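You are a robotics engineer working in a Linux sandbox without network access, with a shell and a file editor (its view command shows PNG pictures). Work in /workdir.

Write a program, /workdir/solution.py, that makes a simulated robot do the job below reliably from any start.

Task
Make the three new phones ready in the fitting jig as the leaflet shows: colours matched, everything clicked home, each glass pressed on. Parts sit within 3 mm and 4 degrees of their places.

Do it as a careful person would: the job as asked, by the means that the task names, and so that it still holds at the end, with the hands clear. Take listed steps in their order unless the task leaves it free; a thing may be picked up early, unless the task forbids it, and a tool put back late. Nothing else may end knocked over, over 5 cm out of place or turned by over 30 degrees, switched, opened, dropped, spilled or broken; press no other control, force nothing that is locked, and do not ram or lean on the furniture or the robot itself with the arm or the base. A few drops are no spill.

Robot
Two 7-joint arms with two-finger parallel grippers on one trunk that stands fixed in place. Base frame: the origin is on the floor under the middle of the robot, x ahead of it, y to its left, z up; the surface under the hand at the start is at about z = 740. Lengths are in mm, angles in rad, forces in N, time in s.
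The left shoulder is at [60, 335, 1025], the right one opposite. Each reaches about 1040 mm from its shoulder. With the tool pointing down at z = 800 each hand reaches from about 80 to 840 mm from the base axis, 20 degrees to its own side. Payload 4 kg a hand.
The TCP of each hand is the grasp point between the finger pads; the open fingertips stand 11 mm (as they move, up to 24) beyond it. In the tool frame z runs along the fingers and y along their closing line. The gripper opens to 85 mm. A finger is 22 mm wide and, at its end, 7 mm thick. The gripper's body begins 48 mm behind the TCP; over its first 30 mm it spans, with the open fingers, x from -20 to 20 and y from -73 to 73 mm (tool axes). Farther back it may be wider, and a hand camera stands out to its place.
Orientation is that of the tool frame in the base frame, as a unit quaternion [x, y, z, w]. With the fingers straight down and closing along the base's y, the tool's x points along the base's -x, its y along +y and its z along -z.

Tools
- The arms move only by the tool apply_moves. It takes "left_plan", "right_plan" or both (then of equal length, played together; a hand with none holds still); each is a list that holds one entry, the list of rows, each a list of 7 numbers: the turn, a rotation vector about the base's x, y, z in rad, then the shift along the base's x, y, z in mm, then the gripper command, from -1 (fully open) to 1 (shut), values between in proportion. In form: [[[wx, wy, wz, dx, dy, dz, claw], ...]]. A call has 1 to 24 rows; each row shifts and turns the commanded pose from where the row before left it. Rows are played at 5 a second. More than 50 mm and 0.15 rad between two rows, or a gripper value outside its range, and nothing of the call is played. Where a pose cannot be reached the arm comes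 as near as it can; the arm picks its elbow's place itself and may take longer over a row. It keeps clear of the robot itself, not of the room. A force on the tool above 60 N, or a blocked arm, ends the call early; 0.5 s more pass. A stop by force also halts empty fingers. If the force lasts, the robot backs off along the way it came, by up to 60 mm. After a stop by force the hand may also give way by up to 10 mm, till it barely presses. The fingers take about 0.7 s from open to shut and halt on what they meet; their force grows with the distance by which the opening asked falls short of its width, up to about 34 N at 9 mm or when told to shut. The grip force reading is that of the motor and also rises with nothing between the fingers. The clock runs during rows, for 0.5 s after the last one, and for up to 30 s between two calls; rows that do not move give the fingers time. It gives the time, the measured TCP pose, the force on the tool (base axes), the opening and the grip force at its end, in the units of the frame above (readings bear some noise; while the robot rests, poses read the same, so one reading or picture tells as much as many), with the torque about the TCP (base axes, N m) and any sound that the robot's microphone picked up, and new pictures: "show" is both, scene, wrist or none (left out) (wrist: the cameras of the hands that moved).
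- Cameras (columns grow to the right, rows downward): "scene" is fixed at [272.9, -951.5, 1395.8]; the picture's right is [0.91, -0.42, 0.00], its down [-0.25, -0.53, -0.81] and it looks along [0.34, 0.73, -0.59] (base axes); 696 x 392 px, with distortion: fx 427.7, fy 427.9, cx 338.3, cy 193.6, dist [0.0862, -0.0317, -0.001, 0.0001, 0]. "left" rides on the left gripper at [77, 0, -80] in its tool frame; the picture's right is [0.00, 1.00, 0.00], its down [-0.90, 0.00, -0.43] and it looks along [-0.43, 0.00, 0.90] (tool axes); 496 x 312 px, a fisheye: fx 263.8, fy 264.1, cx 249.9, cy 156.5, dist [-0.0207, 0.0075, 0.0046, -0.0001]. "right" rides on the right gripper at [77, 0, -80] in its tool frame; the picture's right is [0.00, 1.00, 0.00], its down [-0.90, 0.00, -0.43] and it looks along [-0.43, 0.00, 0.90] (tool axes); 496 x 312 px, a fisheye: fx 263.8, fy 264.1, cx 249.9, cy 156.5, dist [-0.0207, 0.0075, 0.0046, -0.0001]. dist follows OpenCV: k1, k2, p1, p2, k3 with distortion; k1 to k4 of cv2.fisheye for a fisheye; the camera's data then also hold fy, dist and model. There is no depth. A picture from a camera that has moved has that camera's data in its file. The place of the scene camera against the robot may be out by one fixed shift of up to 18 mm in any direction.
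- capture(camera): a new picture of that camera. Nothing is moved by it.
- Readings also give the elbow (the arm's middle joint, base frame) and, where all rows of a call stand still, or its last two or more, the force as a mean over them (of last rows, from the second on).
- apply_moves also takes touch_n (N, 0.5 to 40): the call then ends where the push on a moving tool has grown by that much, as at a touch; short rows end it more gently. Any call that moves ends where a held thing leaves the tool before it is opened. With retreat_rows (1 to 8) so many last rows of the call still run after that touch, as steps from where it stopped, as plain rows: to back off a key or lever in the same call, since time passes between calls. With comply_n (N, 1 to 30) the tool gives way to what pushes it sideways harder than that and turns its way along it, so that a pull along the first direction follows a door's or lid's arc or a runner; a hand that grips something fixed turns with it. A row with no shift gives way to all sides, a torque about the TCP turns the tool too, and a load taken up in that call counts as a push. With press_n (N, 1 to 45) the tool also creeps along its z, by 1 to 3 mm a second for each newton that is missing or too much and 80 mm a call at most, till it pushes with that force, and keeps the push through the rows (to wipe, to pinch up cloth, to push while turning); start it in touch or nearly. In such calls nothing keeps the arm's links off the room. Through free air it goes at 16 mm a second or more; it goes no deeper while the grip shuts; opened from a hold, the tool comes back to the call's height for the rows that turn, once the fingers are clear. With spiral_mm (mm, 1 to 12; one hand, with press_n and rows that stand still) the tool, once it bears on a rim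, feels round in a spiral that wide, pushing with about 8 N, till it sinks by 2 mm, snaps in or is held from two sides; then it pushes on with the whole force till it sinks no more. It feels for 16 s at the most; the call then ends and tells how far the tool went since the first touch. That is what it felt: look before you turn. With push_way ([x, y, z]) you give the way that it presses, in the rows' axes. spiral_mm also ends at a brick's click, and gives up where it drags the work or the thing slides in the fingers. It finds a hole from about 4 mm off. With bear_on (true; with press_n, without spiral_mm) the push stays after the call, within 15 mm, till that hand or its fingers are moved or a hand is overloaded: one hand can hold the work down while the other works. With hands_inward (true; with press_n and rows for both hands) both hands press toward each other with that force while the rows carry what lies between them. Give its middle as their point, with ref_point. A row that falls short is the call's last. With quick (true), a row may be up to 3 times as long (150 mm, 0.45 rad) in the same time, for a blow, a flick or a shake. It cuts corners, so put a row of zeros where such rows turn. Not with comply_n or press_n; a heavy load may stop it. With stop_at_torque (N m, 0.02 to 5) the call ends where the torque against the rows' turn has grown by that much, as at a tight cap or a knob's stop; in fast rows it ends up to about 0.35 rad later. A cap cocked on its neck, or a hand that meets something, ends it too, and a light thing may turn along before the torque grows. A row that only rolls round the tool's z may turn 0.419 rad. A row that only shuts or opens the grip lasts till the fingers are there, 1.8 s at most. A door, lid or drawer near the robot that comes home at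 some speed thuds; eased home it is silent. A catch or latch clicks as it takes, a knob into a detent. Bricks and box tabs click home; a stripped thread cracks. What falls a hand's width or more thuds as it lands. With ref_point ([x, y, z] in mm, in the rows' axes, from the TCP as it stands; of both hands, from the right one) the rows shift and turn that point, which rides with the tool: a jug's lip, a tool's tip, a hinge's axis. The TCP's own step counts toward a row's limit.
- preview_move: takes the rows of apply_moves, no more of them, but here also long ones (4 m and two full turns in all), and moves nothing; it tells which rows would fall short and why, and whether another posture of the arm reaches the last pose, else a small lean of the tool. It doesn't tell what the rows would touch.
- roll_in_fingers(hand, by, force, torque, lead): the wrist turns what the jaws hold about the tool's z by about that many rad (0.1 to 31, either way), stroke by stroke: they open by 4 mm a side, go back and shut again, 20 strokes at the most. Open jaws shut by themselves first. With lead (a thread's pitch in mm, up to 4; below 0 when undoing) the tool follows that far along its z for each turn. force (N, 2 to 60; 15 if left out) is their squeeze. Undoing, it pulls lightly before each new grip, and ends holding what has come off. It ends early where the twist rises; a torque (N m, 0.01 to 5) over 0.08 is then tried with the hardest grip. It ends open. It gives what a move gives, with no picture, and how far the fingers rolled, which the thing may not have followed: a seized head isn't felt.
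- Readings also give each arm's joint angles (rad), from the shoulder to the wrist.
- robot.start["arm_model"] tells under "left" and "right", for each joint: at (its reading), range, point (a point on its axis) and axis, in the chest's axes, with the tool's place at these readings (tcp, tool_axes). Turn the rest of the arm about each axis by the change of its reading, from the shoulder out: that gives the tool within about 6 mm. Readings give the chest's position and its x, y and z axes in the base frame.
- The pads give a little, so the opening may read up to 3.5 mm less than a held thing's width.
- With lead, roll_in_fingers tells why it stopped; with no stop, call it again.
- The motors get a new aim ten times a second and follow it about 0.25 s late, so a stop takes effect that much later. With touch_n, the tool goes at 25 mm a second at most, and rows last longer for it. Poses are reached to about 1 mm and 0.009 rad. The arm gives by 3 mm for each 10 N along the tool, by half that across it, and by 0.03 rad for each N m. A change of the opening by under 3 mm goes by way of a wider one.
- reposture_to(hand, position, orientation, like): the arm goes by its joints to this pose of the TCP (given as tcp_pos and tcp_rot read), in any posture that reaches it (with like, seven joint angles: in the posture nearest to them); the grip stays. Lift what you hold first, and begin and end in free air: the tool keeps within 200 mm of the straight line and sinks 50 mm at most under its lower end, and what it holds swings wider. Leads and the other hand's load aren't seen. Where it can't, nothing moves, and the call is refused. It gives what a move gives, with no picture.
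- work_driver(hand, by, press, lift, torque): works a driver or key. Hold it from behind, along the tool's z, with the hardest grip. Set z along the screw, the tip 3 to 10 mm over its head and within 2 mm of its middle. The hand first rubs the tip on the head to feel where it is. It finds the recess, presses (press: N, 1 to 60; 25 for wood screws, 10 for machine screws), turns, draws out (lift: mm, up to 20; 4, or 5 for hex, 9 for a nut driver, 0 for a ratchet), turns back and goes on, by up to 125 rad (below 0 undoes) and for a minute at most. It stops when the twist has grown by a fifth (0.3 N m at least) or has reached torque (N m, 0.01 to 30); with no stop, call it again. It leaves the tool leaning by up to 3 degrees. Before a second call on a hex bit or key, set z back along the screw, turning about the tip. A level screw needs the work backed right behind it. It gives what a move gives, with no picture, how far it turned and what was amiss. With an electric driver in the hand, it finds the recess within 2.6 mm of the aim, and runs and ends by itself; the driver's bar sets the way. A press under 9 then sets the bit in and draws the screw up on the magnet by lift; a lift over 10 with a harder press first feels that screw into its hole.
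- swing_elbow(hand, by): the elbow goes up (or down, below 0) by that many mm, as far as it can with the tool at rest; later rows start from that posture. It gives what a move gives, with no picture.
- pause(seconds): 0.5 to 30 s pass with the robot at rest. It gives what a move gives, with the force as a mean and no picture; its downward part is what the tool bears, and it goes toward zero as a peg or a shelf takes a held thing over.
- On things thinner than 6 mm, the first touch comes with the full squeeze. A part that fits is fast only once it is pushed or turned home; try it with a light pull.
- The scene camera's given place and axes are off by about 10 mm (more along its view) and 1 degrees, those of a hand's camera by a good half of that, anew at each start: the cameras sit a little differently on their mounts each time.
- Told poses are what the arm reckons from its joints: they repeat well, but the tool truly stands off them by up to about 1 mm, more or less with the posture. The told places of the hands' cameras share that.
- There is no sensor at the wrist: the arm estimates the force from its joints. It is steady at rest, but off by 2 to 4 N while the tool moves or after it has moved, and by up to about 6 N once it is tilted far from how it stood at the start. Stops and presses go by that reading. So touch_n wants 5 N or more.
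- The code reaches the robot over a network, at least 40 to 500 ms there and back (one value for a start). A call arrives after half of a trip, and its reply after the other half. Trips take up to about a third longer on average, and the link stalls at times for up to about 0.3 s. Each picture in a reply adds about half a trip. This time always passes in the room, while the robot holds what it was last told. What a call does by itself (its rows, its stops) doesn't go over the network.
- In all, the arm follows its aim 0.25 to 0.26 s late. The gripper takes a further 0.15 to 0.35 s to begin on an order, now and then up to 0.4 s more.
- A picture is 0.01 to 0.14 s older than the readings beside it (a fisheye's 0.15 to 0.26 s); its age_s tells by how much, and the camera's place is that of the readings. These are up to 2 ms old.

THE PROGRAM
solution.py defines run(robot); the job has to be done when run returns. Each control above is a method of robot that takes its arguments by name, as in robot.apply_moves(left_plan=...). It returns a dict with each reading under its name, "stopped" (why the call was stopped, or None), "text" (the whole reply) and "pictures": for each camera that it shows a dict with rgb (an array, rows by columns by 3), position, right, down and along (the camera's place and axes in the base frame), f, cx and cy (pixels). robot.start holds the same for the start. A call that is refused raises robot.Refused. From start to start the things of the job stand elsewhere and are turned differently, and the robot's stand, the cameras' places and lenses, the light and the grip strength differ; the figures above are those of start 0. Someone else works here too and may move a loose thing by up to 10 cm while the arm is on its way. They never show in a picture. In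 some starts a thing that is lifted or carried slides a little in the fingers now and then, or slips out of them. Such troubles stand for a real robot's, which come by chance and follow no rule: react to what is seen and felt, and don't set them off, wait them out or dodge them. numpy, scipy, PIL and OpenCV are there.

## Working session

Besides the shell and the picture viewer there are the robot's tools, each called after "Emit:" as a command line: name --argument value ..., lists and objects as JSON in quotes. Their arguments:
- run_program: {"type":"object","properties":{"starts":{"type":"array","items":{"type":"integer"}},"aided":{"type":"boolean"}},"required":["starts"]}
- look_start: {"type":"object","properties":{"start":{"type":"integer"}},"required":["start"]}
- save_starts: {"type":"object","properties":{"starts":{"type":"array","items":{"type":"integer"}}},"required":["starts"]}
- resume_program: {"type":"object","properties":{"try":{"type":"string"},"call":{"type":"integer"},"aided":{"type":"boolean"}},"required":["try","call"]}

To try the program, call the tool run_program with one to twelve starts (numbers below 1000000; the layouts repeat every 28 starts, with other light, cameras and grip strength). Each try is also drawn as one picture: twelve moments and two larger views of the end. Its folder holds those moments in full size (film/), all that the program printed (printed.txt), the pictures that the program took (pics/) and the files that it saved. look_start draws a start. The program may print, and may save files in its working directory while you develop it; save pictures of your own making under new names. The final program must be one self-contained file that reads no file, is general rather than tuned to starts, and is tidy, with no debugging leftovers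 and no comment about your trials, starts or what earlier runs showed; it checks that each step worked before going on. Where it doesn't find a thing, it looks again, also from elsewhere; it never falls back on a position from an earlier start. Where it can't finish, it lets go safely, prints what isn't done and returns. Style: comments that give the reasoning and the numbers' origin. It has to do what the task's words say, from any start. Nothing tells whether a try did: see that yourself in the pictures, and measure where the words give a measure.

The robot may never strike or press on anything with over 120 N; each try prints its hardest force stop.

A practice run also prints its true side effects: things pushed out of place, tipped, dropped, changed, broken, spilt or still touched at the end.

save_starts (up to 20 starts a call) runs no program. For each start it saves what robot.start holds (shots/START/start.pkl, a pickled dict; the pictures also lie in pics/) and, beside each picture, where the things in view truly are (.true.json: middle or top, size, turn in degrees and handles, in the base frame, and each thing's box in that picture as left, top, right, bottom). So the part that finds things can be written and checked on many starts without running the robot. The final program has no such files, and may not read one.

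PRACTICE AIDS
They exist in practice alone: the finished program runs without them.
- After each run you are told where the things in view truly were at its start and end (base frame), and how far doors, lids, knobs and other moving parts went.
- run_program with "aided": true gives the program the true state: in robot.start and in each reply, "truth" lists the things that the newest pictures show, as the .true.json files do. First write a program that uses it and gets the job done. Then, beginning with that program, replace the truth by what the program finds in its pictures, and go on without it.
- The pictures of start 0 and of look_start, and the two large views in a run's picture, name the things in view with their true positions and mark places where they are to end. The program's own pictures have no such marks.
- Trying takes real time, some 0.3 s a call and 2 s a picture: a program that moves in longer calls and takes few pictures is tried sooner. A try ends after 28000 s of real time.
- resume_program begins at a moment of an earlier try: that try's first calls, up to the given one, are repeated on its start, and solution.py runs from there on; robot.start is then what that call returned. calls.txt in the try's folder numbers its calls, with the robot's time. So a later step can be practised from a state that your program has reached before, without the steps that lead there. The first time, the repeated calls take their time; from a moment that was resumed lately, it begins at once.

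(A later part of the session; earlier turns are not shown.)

View /workdir/v/m.png

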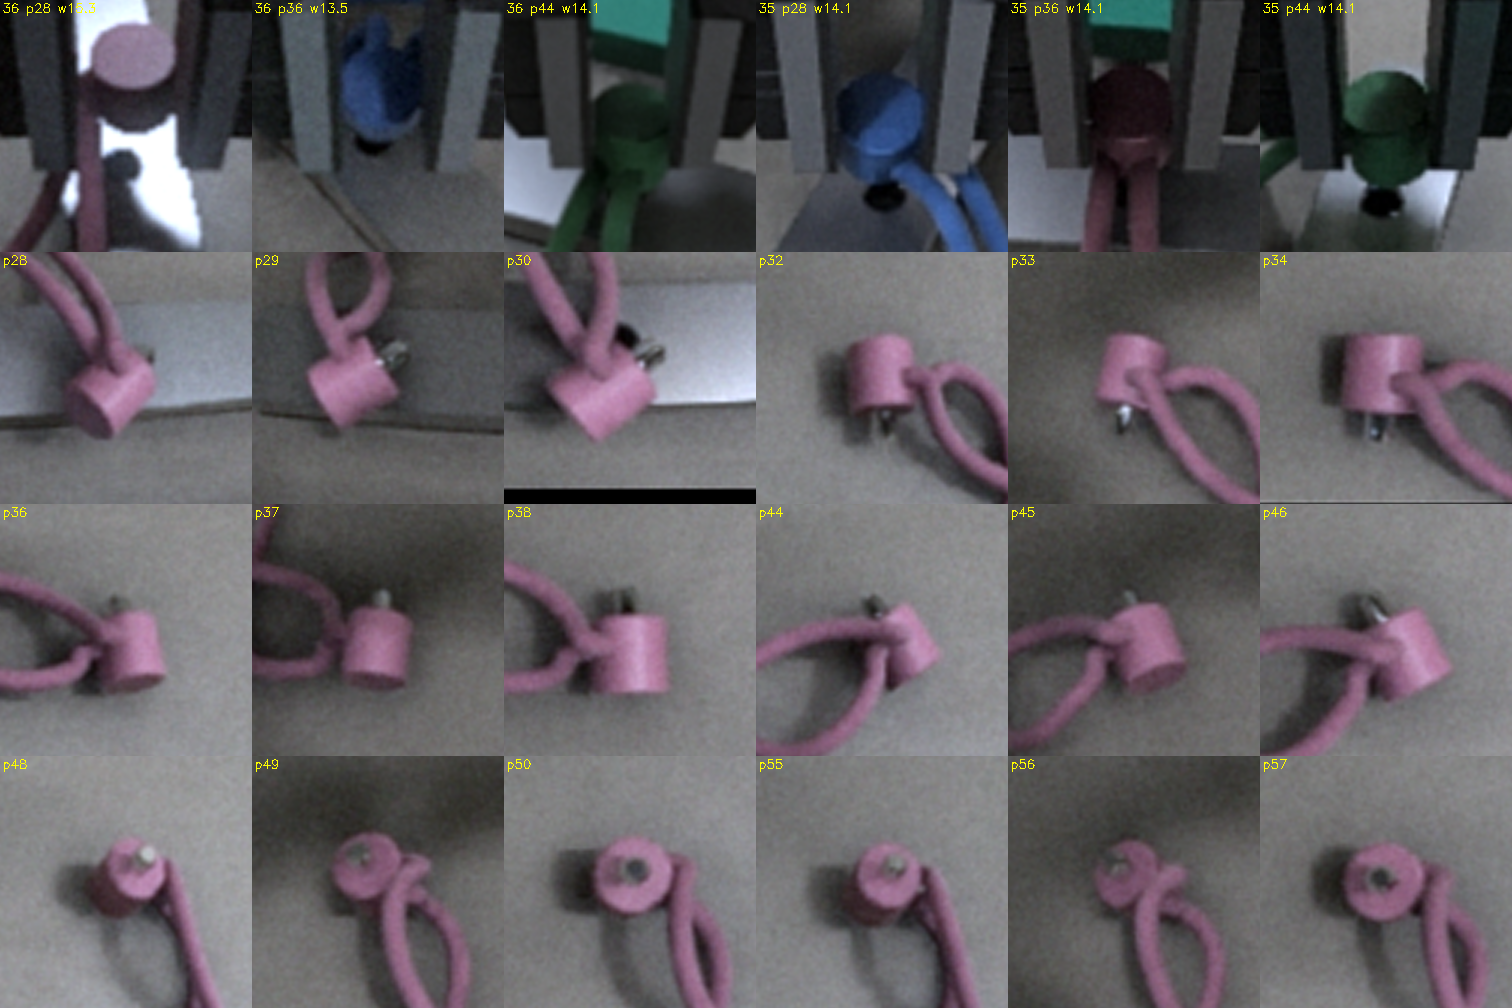

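```bash
cd /workdir; ls; wc -l src/*.py; cat src/a_base.py src/b_hand.py
```

```text
build.py
calib0.py
geo.py
lib0.py
lib1.py
mont.py
pics
pr.sh
rot.py
runs
shots
solution.py
src
start0
t1.py
t10.py
t11.py
t2.py
t3.py
t4.py
t5.py
t6.py
t7.py
t8.py
t9.py
t_col.py
t_mask.py
tt.py
v
x
  130 src/a_base.py
  274 src/b_hand.py
  254 src/c_view.py
  126 src/d_jig.py
  217 src/e_parts.py
  169 src/f_buttons.py
  213 src/g_room.py
  216 src/h_flat.py
  269 src/i_straps.py
   80 src/j_job.py
 1948 total
"""Make three phones ready in the fitting jig, in the order of the leaflet.

The leaflet's steps: cases into the bays of their colour (eyelet away from the
robot), phones into the cases, bumpers onto the phones, glasses into the bumpers,
and each strap's button into the eyelet of the case of its colour.

Everything is found with the hand cameras, whose mounts are first calibrated on
the jig. Each part is looked at right before it is gripped, again in the fingers
before it is set down, and once more after it has been let go.

Lengths are in mm, angles in rad, forces in N. Sizes of things were measured in
close pictures and by touch; those of the robot come from its description.
"""
from dataclasses import dataclass, replace
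from functools import cache, cached_property
from itertools import permutations, product

import cv2
import numpy as np
from scipy.spatial.transform import Rotation

TABLE = 740.0
X, Y, Z = np.eye(3)


class Setback(Exception):
    """A step did not work out; the caller looks again and tries anew."""


# ---------------------------------------------------------------- geometry

def unit(v):
    return v / np.maximum(np.linalg.norm(v, axis=-1, keepdims=True), 1e-9)


def turn(vector):
    return Rotation.from_rotvec(vector).as_matrix()


def wrap(angle):
    return (angle + np.pi) % (2 * np.pi) - np.pi


def ramp(value, zero, one):
    return np.clip((value - zero) / (one - zero), 0, 1).astype(np.float32)


def heading(angle):
    return np.array([np.cos(angle), np.sin(angle), 0.0])


def swing(a, b):
    """The shortest rotation vector that takes direction a to direction b."""
    axis = np.cross(a, b)
    return unit(axis) * np.arctan2(np.linalg.norm(axis), a @ b)


def angle_between(a, b):
    return float(np.linalg.norm(swing(a, b)))


def flat_distance(a, b):
    return np.linalg.norm((np.asarray(a) - b)[..., :2], axis=-1)


@dataclass
class Pose:
    """A frame: its origin p and its axes, the columns of R. Both may be arrays of many."""
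    p: np.ndarray
    R: np.ndarray

    @staticmethod
    def level(x, y, z, yaw=0.0):
        return Pose(np.array([x, y, z], float), turn(Z * yaw))

    def __matmul__(self, other):
        return Pose((self.R @ other.p[..., None])[..., 0] + self.p, self.R @ other.R)

    def __getitem__(self, index):
        return Pose(self.p[index], self.R[index])

    def place(self, points):
        return np.asarray(points, float) @ self.R.T + self.p

    def local(self, points):
        return (np.asarray(points, float) - self.p) @ self.R

    def inverse(self):
        return Pose(-self.p @ self.R, self.R.T)

    def shifted(self, by):
        return Pose(self.p + by, self.R)

    def raised(self, by):
        return self.shifted(Z * by)

    def varied(self, six):
        """Shifted (mm) and turned (mrad) along its own axes."""
        return self @ Pose(np.asarray(six[:3], float), turn(np.asarray(six[3:6]) / 1000))

    def reversed(self):
        return Pose(self.p, self.R @ turn(Z * np.pi))

    @property
    def yaw(self):
        return float(np.arctan2(self.R[1, 0], self.R[0, 0]))

    @property
    def tilt(self):
        return angle_between(Z, self.R[:, 2])


def rounded_outline(length, width, radius, step):
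    """Points about `step` apart round a rounded rectangle, and their outward normals."""
    a, b = length / 2 - radius, width / 2 - radius
    points, normals = [], []
    for k, corner in enumerate([(a, b), (-a, b), (-a, -b), (a, -b)]):
        corner = np.array([*corner, 0.0])
        count = max(1, round(radius * np.pi / 2 / step))
        for t in (np.arange(count) + 0.5) / count:
            normals.append(heading((k + t) * np.pi / 2))
            points.append(corner + radius * normals[-1])
        side = 2 * (b if k % 2 else a)
        count = round(side / step)
        for t in (np.arange(count) + 0.5) / max(count, 1):
            normals.append(heading((k + 1) * np.pi / 2))
            points.append(corner + radius * normals[-1] + t * side * heading((k + 2) * np.pi / 2))
    return np.array(points), np.array(normals)


# ---------------------------------------------------------------- the hands

DOWN = np.diag([-1.0, 1.0, -1.0])      # fingers down, closing along y, camera toward the robot
CAMERA_IN_TOOL = np.array([77.0, 0.0, -80.0])
OPEN = 85.0
REST = np.zeros(6)                     # a row that stands still
FINGER_HALF = 11.0
# Link lengths, from the joint axes in the arm's model. Stretched, the first two make 735;
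# the arm stops a little before that, and its force estimate needs a bent elbow.
UPPER_ARM, FOREARM, WRIST_TO_TCP = 421.0, 314.5, 309.5
WRIST_SPAN = (300.0, 712.0)
WRIST_BEND = 1.95                      # the sixth joint ends at 2.04
LEAFLET_HALF, LEAFLET_LEAN = 210.0, 0.54    # half its width; how far it leans back per mm up
WRIST_ROLL = 3.35                      # the last joint ends at 3.05; the elbow's swing adds to it


def tip_reach(opening):
    """How far the fingertips stand beyond the TCP; they swing out as they shut."""
    return float(np.interp(opening, [0, 14, 28, 40, 50, 62, 75, 85],
                           [23.9, 24.2, 23.6, 22.4, 20.8, 18.2, 14.6, 11.0]))


@cache
def hand_hull(opening):
    """Points round the fingers, the gripper's body, the wrist and the camera, in the tool frame."""
    inner, tip = opening / 2, tip_reach(opening)
    corners = [(x, y, z) for x in np.linspace(-FINGER_HALF, FINGER_HALF, 7)
               for y, z in ((inner, tip), (inner + 3.5, tip), (inner + 7, tip), (inner + 14, tip - 12))]
    corners += [(x * end, y, z) for end in (1, -1)
                for x, y, z in ((18, inner + 32, tip - 45), (20, 73, -48), (40, 73, -80), (48, 48, -130), (50, 50, -220))]
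    corners += [(98, 25, -65), (65, 25, -60)]
    return np.array([(x, y * side, z) for x, y, z in corners for side in (1, -1)], float)


def hand_sweep(opening, width):
    """The same for all the room that the fingers take up as they shut."""
    return np.concatenate([hand_hull(opening), hand_hull(width)])


def tool_axes(yaw, lean=(0.0, 0.0, 0.0)):
    return turn(lean) @ turn(Z * yaw) @ DOWN


def yaw_and_lean(axes):
    """The inverse of tool_axes."""
    lean = swing(-Z, axes[:, 2])
    upright = turn(-lean) @ axes @ DOWN
    return float(np.arctan2(upright[1, 0], upright[0, 0])), lean


class Hand:
    """One arm. It keeps the commanded pose, since every row counts on from that."""

    def __init__(self, robot, side):
        self.robot, self.side = robot, side
        self.sign = 1 if side == "left" else -1
        self.shoulder = np.array([60.0, 335.0 * self.sign, 1025.0])
        self.reading = robot.start
        self.mount = np.zeros(6)       # the camera's offset from its told place, mm and mrad
        self.white = None              # the table's colour as this camera shows it
        self.leaflet = None            # the middle of the leaflet's foot, once that is known
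        self.jig = None                # the jig as this arm reckons it; its own errors cancel
        self.opening = OPEN
        self.heard = ""
        self.load = None               # what the fingers hold
        self.resync()

    # -- readings

    @property
    def pose(self):
        return Pose(np.array(self.reading[f"{self.side}_tcp_pos"], float),
                    Rotation.from_quat(self.reading[f"{self.side}_tcp_rot"]).as_matrix())

    @property
    def width(self):
        return float(self.reading[f"{self.side}_gripper_width"])

    def resync(self):
        """Take the measured pose for the commanded one; true in free air only."""
        self.aim = self.pose
        last_joint = self.reading[f"{self.side}_joint angles"][6]
        rough = self.bearing(self.aim.p) + self.sign * (np.pi - last_joint)
        self.yaw = rough + wrap(yaw_and_lean(self.aim.R)[0] - rough)    # whole turns included

    def listen(self):
        """Forget the sounds so far."""
        self.heard = ""

    def has_heard(self, sound):
        return sound is not None and sound in self.heard

    def look(self):
        return View(self.robot.capture(camera=self.side)["pictures"][self.side], self)

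    # -- what the arm can reach

    def bearing(self, point):
        return float(np.arctan2(*(point - self.shoulder)[1::-1]))

    def wrist(self, pose):
        """Shoulder-to-wrist distance, wrist bend and wrist roll with the elbow up."""
        axis = pose.R[..., 2]
        span = pose.p - WRIST_TO_TCP * axis - self.shoulder
        length = np.linalg.norm(span, axis=-1, keepdims=True)
        along = (UPPER_ARM ** 2 - FOREARM ** 2 + length ** 2) / (2 * length)
        up = unit(Z - span * span[..., 2:] / length ** 2)
        forearm = unit(span - span / length * along - up * np.sqrt(np.maximum(UPPER_ARM ** 2 - along ** 2, 0)))
        hinge = (np.cross(forearm, axis)[..., None, :] @ pose.R)[..., 0, :]
        bend = np.arccos(np.clip((forearm * axis).sum(-1), -1, 1))
        return length[..., 0], bend, np.arctan2(-self.sign * hinge[..., 0], -hinge[..., 1])

    def strain(self, pose):
        """A cost that grows toward the arm's limits, and is endless out of its reach."""
        length, bend, roll = self.wrist(pose)
        # Near zero bend the wrist's joints line up and would have to spin round.
        fine = (WRIST_SPAN[0] < length) & (length < WRIST_SPAN[1]) & (0.3 < bend) & (bend < WRIST_BEND)
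        cost = ramp(length, 690, 712) ** 2 + ramp(bend, 0.55, 0.3) ** 2 + 0.7 * ramp(abs(roll), 2.9, np.pi)
        return np.where(fine, 0.7 * cost, np.inf)

    def leaflet_gap(self, pose, opening):
        """The room left between the hand and the leaflet."""
        if self.leaflet is None:
            return np.inf
        x, y, z = self.leaflet.local(pose.place(hand_hull(opening))).T
        return np.maximum((LEAFLET_LEAN * z - x) / np.hypot(1, LEAFLET_LEAN), abs(y) - LEAFLET_HALF).min()

    def drawn_in(self, pose):
        """The pose, moved toward the shoulder till it is in reach and off the leaflet."""
        inward = -heading(self.bearing(pose.p))
        while ((self.wrist(pose)[0] > WRIST_SPAN[1] - 1 or self.leaflet_gap(pose, self.opening) < 10)
               and flat_distance(pose.p, self.shoulder) > 300):
            pose = pose.shifted(3 * inward)
        return pose

    def leaning_out(self, pose):
        """The pose, leaning about the TCP as far as it takes to reach it."""
        about = np.cross(heading(self.bearing(pose.p)), Z)
        for _ in range(10):
            if self.wrist(pose)[0] > WRIST_SPAN[1] - 1:
                pose = Pose(pose.p, turn(0.03 * about) @ pose.R)
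        return self.drawn_in(pose)

    def wound_yaw(self, pose):
        """The pose's yaw, with as many whole turns as keep the last joint in its range."""
        yaw = yaw_and_lean(pose.R)[0]
        middle = self.bearing(pose.p) + self.sign * np.pi
        middle += wrap(yaw + self.sign * self.wrist(pose)[2] - middle)
        return yaw if abs(yaw - middle) < WRIST_ROLL else middle + wrap(yaw - middle)

    def easy_yaw(self, point):
        """The yaw nearest to zero that leaves the last joint short of its end."""
        return self.sign * max(0.0, self.sign * self.bearing(point) + 0.15)

    # -- moves

    def play(self, rows, **options):
        """Play rows of (turn, shift) with the present opening, 24 to a call."""
        claw = 1 - 2 * self.opening / OPEN
        for first in range(0, len(rows), 24):
            plan = [[*map(float, row), claw] for row in rows[first:first + 24]]
            self.reading = self.robot.apply_moves(**{f"{self.side}_plan": [plan]}, **options)
            self.heard += "".join(line for line in self.reading["text"].splitlines()
                                  if line.startswith("heard"))
            if self.reading["stopped"]:
                break
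        return self.reading["stopped"]

    def way_to(self, goal, step, yaw=None):
        """Poses from the commanded one to goal, and the last one's yaw; yaw and lean change evenly."""
        near = self.yaw if yaw is None else yaw
        yaw = near + wrap(yaw_and_lean(goal.R)[0] - near)
        lean_from, lean_to = yaw_and_lean(self.aim.R)[1], yaw_and_lean(goal.R)[1]
        turning = np.hypot(yaw - self.yaw, np.linalg.norm(lean_to - lean_from))
        count = int(np.ceil(max(np.linalg.norm(goal.p - self.aim.p) / step, turning / 0.125, 1)))
        return [Pose(self.aim.p + t * (goal.p - self.aim.p),
                     tool_axes(self.yaw + t * (yaw - self.yaw), lean_from + t * (lean_to - lean_from)))
                for t in np.arange(1, count + 1) / count], yaw

    def rows_to(self, goal, step, yaw=None):
        poses, self.yaw = self.way_to(goal, step, yaw)
        rows = [[*Rotation.from_matrix(after.R @ before.R.T).as_rotvec(), *(after.p - before.p)]
                for before, after in zip([self.aim] + poses, poses)]
        self.aim = goal
        return rows

    def glide(self, rows):
        """Play rows through free air, and check that the hand got there."""
        stopped = self.play(rows)
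        miss = self.aim.inverse() @ self.pose
        self.resync()
        if stopped or np.linalg.norm(miss.p) > 5 or Rotation.from_matrix(miss.R).magnitude() > 0.04:
            raise Setback(f"the {self.side} hand fell short of its goal ({stopped})")

    def move(self, goal, step=45.0):
        """A short straight move."""
        self.glide(self.rows_to(goal, step) + [REST])

    def home_in(self, goal):
        """The same, and then once more to take up the 1 mm or so that the arm lags by."""
        self.move(goal, 20.0)
        self.move(goal)

    def travel(self, goal, height):
        """Up to `height` if the hand is lower, across while it turns, and down to the goal.

        The arm follows 0.25 s late, so it rests for a row at each corner.
        """
        rows, yaw = [], self.wound_yaw(goal)
        if self.aim.p[2] < height - 5:
            rows += self.rows_to(self.drawn_in(self.aim.raised(height - self.aim.p[2])), 30) + [REST]
        above = self.drawn_in(goal.raised(height - goal.p[2])) if goal.p[2] < height - 5 else goal
        if min(self.leaflet_gap(pose, self.opening) for pose in self.way_to(above, 20, yaw)[0]) < 5:
            # Turning, the camera sweeps a circle of 100 mm; that is done well before the leaflet.
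            for pose, its_yaw in ((self.aim, None), (above, yaw)):
                rows += self.rows_to(pose.shifted(X * min(self.leaflet.p[0] - 120 - pose.p[0], 0)), 45, its_yaw) + [REST]
        rows += self.rows_to(above, 45, yaw) + [REST]
        if above is not goal:
            rows += self.rows_to(goal, 30) + [REST]
        self.glide(rows)

    def set_opening(self, opening):
        self.opening = opening
        self.play([REST])
        return self.width

    def descend(self, goal, touch=6.0, step=1.5):
        """Creep to goal till something is touched. Gives how much of the way was left."""
        way = unit(goal.p - self.aim.p)
        if self.play(self.rows_to(goal, step), touch_n=touch):
            self.aim = goal.shifted(way * ((self.pose.p - goal.p) @ way))
        return float((goal.p - self.pose.p) @ way)

    def press(self, force, rows=5, **options):
        """Push straight down. The command ends deep in the work: lift, then resync."""
        self.play([REST] * rows, press_n=force, push_way=[0, 0, -1], **options)

    def ease_off(self):
        """Take the push off the work, lest the fingers jump down as they open; the arm gives 0.3 mm a newton."""
        push = self.reading[f"{self.side}_wrist_force"][2]
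        if push > 6:
            self.play([[0, 0, 0, 0, 0, 0.3 * (push - 3)], REST])

    def lift(self, by):
        """Straight up from wherever a press or a stop has left the hand."""
        count = int(np.ceil(by / 15))
        stopped = self.play([[0, 0, 0, 0, 0, by / count]] * count + [REST])
        self.resync()
        if stopped:
            raise Setback(f"the {self.side} hand was stopped as it rose ({stopped})")

    def park(self):
        """Out to its own side, clear of the other arm's work."""
        spot = np.array([360.0, 520.0 * self.sign, 1000.0])
        if np.linalg.norm(self.aim.p - spot) > 10:
            self.travel(Pose(spot, tool_axes(self.easy_yaw(spot))), 900.0)

    def view_pose(self, target, height, back=0.3, aside=0.0, yaw=None):
        """A pose with the camera `height` over target, and back * height short of it.

        With the fingers straight down the camera looks 0.44 rad ahead, and what lies
        between -0.15 and 0.6 rad is clear of the fingers. For far things the tool leans.
        """
        yaw = self.easy_yaw(target) if yaw is None else yaw
        outward = heading(self.bearing(target))
        for lean in (0.0, 0.08, 0.16, 0.24):
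            camera = target + height * (Z - back * heading(yaw) + aside * heading(yaw + np.pi / 2) - lean * outward)
            axes = tool_axes(yaw, lean * np.cross(outward, Z))
            pose = Pose(camera - axes @ CAMERA_IN_TOOL, axes)
            if self.strain(pose) < np.inf:
                break
        return self.drawn_in(pose)
```

```bash
cd /workdir; cat src/c_view.py src/d_jig.py
```

```text
# ---------------------------------------------------------------- pictures

# Hue as a direction in the plane of log(red/green) and log(blue/green), with the table's
# colour at the origin: (middle, half the range), read off histograms of the pictures.
HUES = {"pink": (0.55, 0.45), "blue": (2.35, 0.40), "teal": (3.22, 0.26),
        "green": (3.85, 0.36), "orange": (5.7, 0.62)}
COLOURS = ("pink", "blue", "green")


def sample(image, uv):
    """Bilinear values of an image at pixel positions of any shape."""
    flat = uv.reshape(-1, 2).astype(np.float32)
    padded = np.concatenate([flat, np.zeros((-len(flat) % 512, 2), np.float32)]).reshape(-1, 512, 2)
    values = cv2.remap(image, padded, None, cv2.INTER_LINEAR, borderMode=cv2.BORDER_CONSTANT)
    return values.reshape(-1, *image.shape[2:])[:len(flat)].reshape(uv.shape[:-1] + image.shape[2:])


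class View:
    """A hand camera's picture, with the pose and the opening of the hand that took it."""

    def __init__(self, picture, hand):
        self.picture, self.hand = picture, hand
        self.tool, self.opening = hand.pose, hand.width
        u, _, v = np.linalg.svd(np.array([picture[k] for k in ("right", "down", "along")], float).T)
        self.told = Pose(np.array(picture["position"], float), u @ v)
        self.features, self.cameras = {}, {}

    @property
    def camera(self):
        key = self.hand.mount.tobytes()
        if key not in self.cameras:
            self.cameras = {key: self.told.varied(self.hand.mount)}
        return self.cameras[key]

    def project(self, points, camera=None):
        """Pixels of points, by the fisheye model of OpenCV."""
        q = (camera or self.camera).local(points)
        off_axis = np.hypot(q[..., 0], q[..., 1]) + 1e-9
        theta = np.minimum(np.arctan2(off_axis, q[..., 2]), 1.5)
        lens = self.picture
        scale = theta * np.polyval([*lens["dist"][3::-1], 1.0], theta ** 2) / off_axis
        return q[..., :2] * scale[..., None] * [lens["f"], lens["fy"]] + [lens["cx"], lens["cy"]]

    @cached_property
    def clear(self):
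        """1 where the picture shows the room, 0 on its border and on the hand's own fingers."""
        mask = np.zeros(self.picture["rgb"].shape[:2], np.float32)
        mask[3:-3, 3:-3] = 1
        inner, tip = self.opening / 2, tip_reach(self.opening)
        finger = [(12, inner - 1, tip + 1), (12, inner + 9, tip + 1), (12, inner + 17, tip - 10),
                  (14, inner + 20, tip - 40), (12, inner - 1, tip - 40)]
        links = [(18, max(inner - 6, 0), tip - 40), (18, inner + 28, tip - 39), (18, inner + 40, tip - 60),
                 (18, 66, -70), (18, max(inner - 30, 0), -70)]
        for solid, side in product((finger, links), (1, -1)):
            corners = [(x * end, y * side, z) for x, y, z in solid for end in (1, -1)]
            hull = cv2.convexHull(self.project(self.tool.place(corners)).round().astype(np.int32))
            cv2.fillConvexPoly(mask, hull, 0.0)
        return mask

    @cached_property
    def rgb(self):
        """The picture with the table's colour as (1, 1, 1); the 4 tames the grain in the dark."""
        smooth = cv2.GaussianBlur(self.picture["rgb"].astype(np.float32), (0, 0), 0.6)
        return ((smooth + 4) / (self.hand.white + 4)).astype(np.float32)

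    @cached_property
    def chroma(self):
        """Saturation and hue. Shade scales all three channels alike and so changes neither."""
        log = np.log(self.rgb)
        red, blue = log[..., 0] - log[..., 1], log[..., 2] - log[..., 1]
        return np.hypot(red, blue), np.arctan2(blue, red)

    def feature(self, name):
        """An image that is high on things of that colour, on the jig's grey pads, or on edges;
        "light" and "dark" are log brightness."""
        if name not in self.features:
            saturation, hue = self.chroma
            if name in HUES:
                middle, half = HUES[name]
                image = (ramp(saturation, 0.14, 0.34) * ramp(abs(wrap(hue - middle)), half + 0.1, half - 0.1)
                         * ramp(self.rgb.max(2), 0.15, 0.25))
            elif name == "pad":
                image = 1 - ramp(saturation, 0.2, 0.8)
            elif name == "edges":
                log = cv2.GaussianBlur(np.log(self.rgb), (0, 0), 0.8)
                slope = np.linalg.norm(np.dstack([cv2.Sobel(log, -1, *order) / 8 for order in ((1, 0), (0, 1))]), axis=2)
                image = np.tanh(slope / (4 * np.median(slope[self.clear > 0]) + 0.01))
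            else:
                image = np.log(self.rgb.mean(2)) * {"light": 1, "dark": -1}[name]
            self.features[name] = image
        return self.features[name]

    def chart(self, name, points):
        """A feature at points in the room, and whether the camera has a fair view of them."""
        uv, eye = self.project(points), self.camera.p
        steep = flat_distance(points, eye) < 1.6 * (eye[2] - points[..., 2])
        return sample(self.feature(name), uv), steep & (sample(self.clear, uv) > 0.99)

    def table_colour(self):
        """The commonest colour of the picture: a median, drawn to the pixels of like hue."""
        pixels = self.picture["rgb"][self.clear > 0] + 4.0
        white = np.median(pixels, axis=0)
        for limit in (0.3, 0.15, 0.08):
            white = np.median(pixels[np.ptp(np.log(pixels / white), axis=1) < limit], axis=0)
        return white - 4


class Survey:
    """Several pictures as one: each point is taken from the nearest camera that sees it."""

    def __init__(self, views):
        self.views = views

    def chart(self, name, points):
        values, seen = map(np.array, zip(*(view.chart(name, points) for view in self.views)))
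        distances = np.array([np.linalg.norm(points - view.camera.p, axis=-1) for view in self.views])
        nearest = np.where(seen, distances, np.inf).argmin(0)
        return np.take_along_axis(values, nearest[None], 0)[0], seen.any(0)

    def views_of(self, point):
        """The picture that shows most of what lies round a point, and the nearest of those."""
        area = level_grid(point, 70, 70, 14.0)
        return [max(self.views, key=lambda view: view.chart("light", area)[1].mean()
                    - np.linalg.norm(view.camera.p - point) / 500)]


def level_grid(centre, half_x, half_y, step):
    """Points of a level plane through centre, rows along x and columns along y."""
    xs, ys = np.arange(-half_x, half_x + 1e-6, step), np.arange(-half_y, half_y + 1e-6, step)
    return np.stack(np.broadcast_arrays(xs[:, None], ys[None, :], 0.0), axis=-1) + centre


# ---------------------------------------------------------------- fitting edges

@dataclass
class Edge:
    """Points along an edge of a thing, in its own frame; the normals point outward.

    The feature is high on the inner side, or, with `line`, only on the edge itself.
    """
    feature: str
    points: np.ndarray
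    normals: np.ndarray
    tangents: np.ndarray = None        # level edges need none
    line: bool = False
    least: float = 0.25                # the smallest step of the feature that counts

    def __post_init__(self):
        if self.tangents is None:
            self.tangents = np.cross(Z, self.normals)

    def only(self, keep):
        return replace(self, points=self.points[keep], normals=self.normals[keep], tangents=self.tangents[keep])


def wall_edge(feature, points, normals, height, eye, **more):
    """An upright wall's silhouette: its foot where the eye sees the wall, else its rim."""
    hidden = ((eye - points) * normals).sum(1) < 0
    return Edge(feature, points + height * hidden[:, None] * Z, normals, **more)


def box_edge(feature, low, high, eye, step):
    """A box's silhouette: the edges between a face that the eye sees and one that it doesn't."""
    ends, axes, found = np.array([low, high], float), np.eye(3), []
    for k, p, q in product(range(3), (0, 1), (0, 1)):
        i, j = (k + 1) % 3, (k + 2) % 3
        faces = (2 * p - 1) * axes[i], (2 * q - 1) * axes[j]
        corner = ends[p, i] * axes[i] + ends[q, j] * axes[j]
        if ((eye - corner) @ faces[0] > 0) != ((eye - corner) @ faces[1] > 0):
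            found += [(corner + t * axes[k], unit(faces[0] + faces[1]), axes[k])
                      for t in np.arange(ends[0, k] + step, ends[1, k] - step / 2, step)]
    return Edge(feature, *np.array(found).transpose(1, 0, 2))


@dataclass
class Matches:
    """Points of an edge, and where a picture shows it across each of them."""
    view: View
    points: np.ndarray
    target: np.ndarray
    across: np.ndarray
    found: np.ndarray
    visible: np.ndarray

    def misses(self, pose, camera=None):
        return ((self.view.project(pose.place(self.points), camera) - self.target) * self.across).sum(1)


def match_edge(view, edge, pose, radius):
    """Search the picture across an edge, `radius` pixels each way from where it is expected."""
    uv, ahead, outside = view.project(pose.place([edge.points, edge.points + 0.5 * edge.tangents,
                                                  edge.points + 0.5 * edge.normals]))
    along = unit(ahead - uv)
    across = along[:, ::-1] * [-1, 1]
    across *= np.sign(((outside - uv) * across).sum(1))[:, None]
    steps = np.arange(-radius - 3, radius + 3.1, 0.5)
    spots = (uv[:, None, None] + steps[:, None, None] * across[:, None, None]
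             + np.array([-1.0, 0.0, 1.0])[:, None] * along[:, None, None])
    profile = sample(view.feature(edge.feature), spots).mean(2)
    clear = cv2.erode(sample(view.clear, spots[:, :, 1]), np.ones((1, 9))) > 0.99
    if edge.line:
        # Of two clear lines the nearer one wins, not the brighter one.
        rise = profile - np.maximum(np.roll(profile, 4, 1), np.roll(profile, -4, 1))
        strength = np.minimum(rise, 2.5 * edge.least) + 0.2 * edge.least * np.tanh(5 * rise)
    else:
        rise = np.roll(profile, 3, 1) - np.roll(profile, -3, 1)
        strength = np.minimum(rise, 4 * edge.least) + 0.1 * rise
    score = strength * clear * (abs(steps) <= radius) * (1 - 0.4 * (steps / radius) ** 2)
    rows, best = np.arange(len(uv)), score.argmax(1).clip(6, len(steps) - 7)
    # The features are not linear in the light, so the edge's exact place is taken from the
    # colours themselves: the middle of their change from the inner side to the outer one.
    colours = sample(view.rgb, spots).mean(2)[rows[:, None], best[:, None] + np.arange(-5, 6)]
    if edge.line:
        grey = colours.mean(2)[:, 1:-1]
        weight = np.maximum(grey - np.maximum(grey[:, :1], grey[:, -1:]), 0)
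    else:
        change = (colours[:, 2:] - colours[:, :-2]) * unit(colours[:, 8] - colours[:, 2])[:, None]
        weight = np.maximum(change.sum(2), 0) ** 2
    offset = steps[best] + (weight @ np.arange(-2, 2.1, 0.5)) / (weight.sum(1) + 1e-9)
    return Matches(view, edge.points, uv + offset[:, None] * across, across,
                   score[rows, best] > edge.least, clear[:, len(steps) // 2])


def robust_step(misses, spread, start, tolerance):
    """Parameters that make misses(parameters) small, drawn toward zero by their spread."""
    value, spread = np.array(start, float), np.asarray(spread, float)
    for _ in range(4):
        now = misses(value)
        slopes = np.stack([(misses(value + 0.1 * axis) - now) / 0.1 for axis in np.eye(len(value))], 1)
        weights = 1 / (1 + (now / tolerance) ** 2) ** 2
        normal = slopes.T @ (slopes * weights[:, None]) + np.diag(spread ** -2)
        value -= np.linalg.solve(normal, slopes.T @ (weights * now) + value * spread ** -2)
    return value


def fit_edges(thing, guess, views, spread, radii=(10, 6, 3, 2)):
    """The pose near guess at which a thing's edges lie on those in the pictures, and the share
    of their visible points that do. `spread` tells how far it may be off on each of its axes."""
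    change = np.zeros(6)
    for radius in radii:
        now = guess.varied(change)
        matches = [match_edge(view, edge, now, radius)
                   for view in views for edge in thing.edges(now.local(view.camera.p)) if len(edge.points)]

        def misses(six):
            pose = guess.varied(six)
            return np.concatenate([m.misses(pose)[m.found] for m in matches])

        change = robust_step(misses, spread, change, 0.5 * radius)
    visible = sum(m.visible.sum() for m in matches)
    total = sum(len(m.points) for m in matches)
    return guess.varied(change), (abs(misses(change)) < 1.0).sum() / max(visible, 0.5 * total)


# ---------------------------------------------------------------- the jig

JIG_TOP = TABLE + 12
JIG_SIZE = (173.0, 305.0)
BAYS = (100.0, 0.0, -100.0)            # their middles along the jig's y
HOLDER_TOP, HOLE_PITCH = TABLE + 10, 85.0


def pad_edge():
    """The straight parts of the three dark pads' edges, clear of the corner brackets."""
    points, normals = rounded_outline(124, 60, 0.1, 3.5)
    free = (abs(points[:, 0]) < 39) | (abs(points[:, 1]) < 15)
    return Edge("pad", np.concatenate([points[free] + y * Y for y in BAYS]),
                np.tile(normals[free], (3, 1)))


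def find_jig(view):
    """The jig's rough pose from its teal plate, if the picture shows all of it."""
    step = 2.0
    grid = level_grid([600, 0, JIG_TOP], 300, 450, step)
    teal, seen = view.chart("teal", grid)
    plate = cv2.morphologyEx(((teal > 0.5) & seen).astype(np.uint8), cv2.MORPH_CLOSE, np.ones((5, 5)))
    plate = cv2.morphologyEx(plate, cv2.MORPH_OPEN, np.ones((4, 4)))
    for contour in cv2.findContours(plate, cv2.RETR_EXTERNAL, cv2.CHAIN_APPROX_SIMPLE)[0]:
        (x, y), sides, degrees = cv2.minAreaRect(contour[..., ::-1].copy())
        if np.allclose(np.sort(sides) * step, JIG_SIZE, rtol=0.12):
            yaw = np.radians(degrees + 90 * (sides[0] > sides[1]))
            return Pose.level(*(grid[0, 0] + step * np.array([x, y, 0])), wrap(2 * yaw) / 2)
    return None


def fit_mount(hand, jig, views):
    """Solve for the camera's mount and the jig's place together.

    Shifted views fix the mount's turn, turned views its shift; the jig's known height
    fixes the rest. Gives the share of the pads' edges that the result explains.
    """
    pads, value = pad_edge(), np.zeros(9)

    def posed(value):
        return jig.varied([*value[6:8], 0, 0, 0, value[8]])

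    # The first picture, from high up, gave the jig; it settles before the others join.
    for count, radius in [(1, 8), (1, 4), (99, 16), (99, 12), (99, 8), (99, 5), (99, 3), (99, 2), (99, 2)]:
        matches = [match_edge(view, pads, posed(value), radius) for view in views[:count]]

        def misses(value):
            return np.concatenate([m.misses(posed(value), m.view.told.varied(value[:6]))[m.found]
                                   for m in matches])

        value = robust_step(misses, [4, 4, 8, 8, 8, 8, 10, 10, 30], value, 0.5 * radius)
        hand.mount = value[:6]
    hand.jig = posed(value)
    return (abs(misses(value)) < 1.0).sum() / max(sum(m.visible.sum() for m in matches), 1)


def calibrate(hand):
    """Find the jig and how the camera sits on this hand. Gives the pictures that it took."""
    for x, y in ((590, -30), (590, 150), (590, -200), (470, 0), (700, 0)):
        hand.travel(hand.view_pose(np.array([x, y, JIG_TOP]), 330), 920)
        views = [hand.look()]
        hand.white = views[0].table_colour()
        jig = find_jig(views[0])
        if jig is None:
            continue
        target = jig.place([0, 30 * hand.sign, 0])
        for yaw, height, aside in ((0, 170, 0.35), (0, 140, -0.2), (1.0, 190, 0), (2.1, 190, 0),
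                                   (np.pi, 150, 0.3), (np.pi, 180, -0.3)):
            hand.travel(hand.view_pose(target, height, 0.3, aside, hand.sign * yaw), 800)
            views.append(hand.look())
        if fit_mount(hand, jig, views) > 0.6:
            return views
    raise Setback("the jig was not found")




def mean_chart(views, feature, points):
    """A feature at points of the jig's frame, averaged over the pictures that show them."""
    values, seen = map(np.array, zip(*(view.chart(feature, view.hand.jig.place(points)) for view in views)))
    return (values * seen).sum(0) / np.maximum(seen.sum(0), 1)


def read_labels(views):
    """Which bay is for which colour, from the coloured labels along the jig's near edge."""
    label = level_grid([-77, 0, 0], 4, 24, 2.0)
    shown = {(colour, y): mean_chart(views, colour, label + y * Y).mean() for colour in COLOURS for y in BAYS}
    order = max(permutations(BAYS), key=lambda ys: sum(shown[pair] for pair in zip(COLOURS, ys)))
    return dict(zip(COLOURS, order))


def find_holder(views):
    """The strap holder's top in the jig's frame: a bar behind it with three dark holes."""
    step = 0.5
    grid = level_grid([150, 0, HOLDER_TOP - JIG_TOP], 55, 180, step)
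    dark = mean_chart(views, "dark", grid).astype(np.float32)
    # The holes are 6 across. A cord may hide one, so no single hole counts for too much.
    dots = np.tanh(2 * (cv2.GaussianBlur(dark, (0, 0), 1.5 / step) - cv2.GaussianBlur(dark, (0, 0), 4 / step)))
    best = (0.0, None)
    for yaw in np.arange(-0.15, 0.151, 0.005):
        rows, columns = np.round(HOLE_PITCH / step * heading(yaw + np.pi / 2)[:2]).astype(int)
        score = sum(np.roll(dots, (k * rows, k * columns), (0, 1)) for k in (-1, 0, 1))
        score[:, :columns] = score[:, -columns:] = 0
        at = np.unravel_index(score.argmax(), score.shape)
        if score[at] > best[0]:
            best = (score[at], Pose.level(*grid[at], yaw))
    if best[0] < 0.9:
        raise Setback("the strap holder was not found")
    return best[1]


def find_leaflet(views, holder):
    """The middle of the leaflet's foot in the jig's frame: the clearest line of its length."""
    step = 2.0
    grid = level_grid([holder.p[0] + 140, 0, TABLE + 4 - JIG_TOP], 120, 400, step)
    edges = mean_chart(views, "edges", grid).astype(np.float32)
    lines = edges - (np.roll(edges, 5, 0) + np.roll(edges, -5, 0)) / 4 - 0.25
    best = (-np.inf, None)
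    for yaw in np.arange(-0.2, 0.201, 0.01):
        along = np.arange(-LEAFLET_HALF, LEAFLET_HALF + 1, step)[:, None] / step * heading(yaw + np.pi / 2)[:2]
        kernel = np.zeros((61, len(along) + 10), np.float32)
        kernel[tuple(np.round(along + np.array(kernel.shape) // 2).astype(int).T)] = 1
        score = cv2.filter2D(lines, -1, kernel, borderType=cv2.BORDER_CONSTANT)
        if score.max() > best[0]:
            best = (score.max(), Pose.level(*grid[np.unravel_index(score.argmax(), score.shape)] - [2, 0, 4], yaw))
    return best[1]
```

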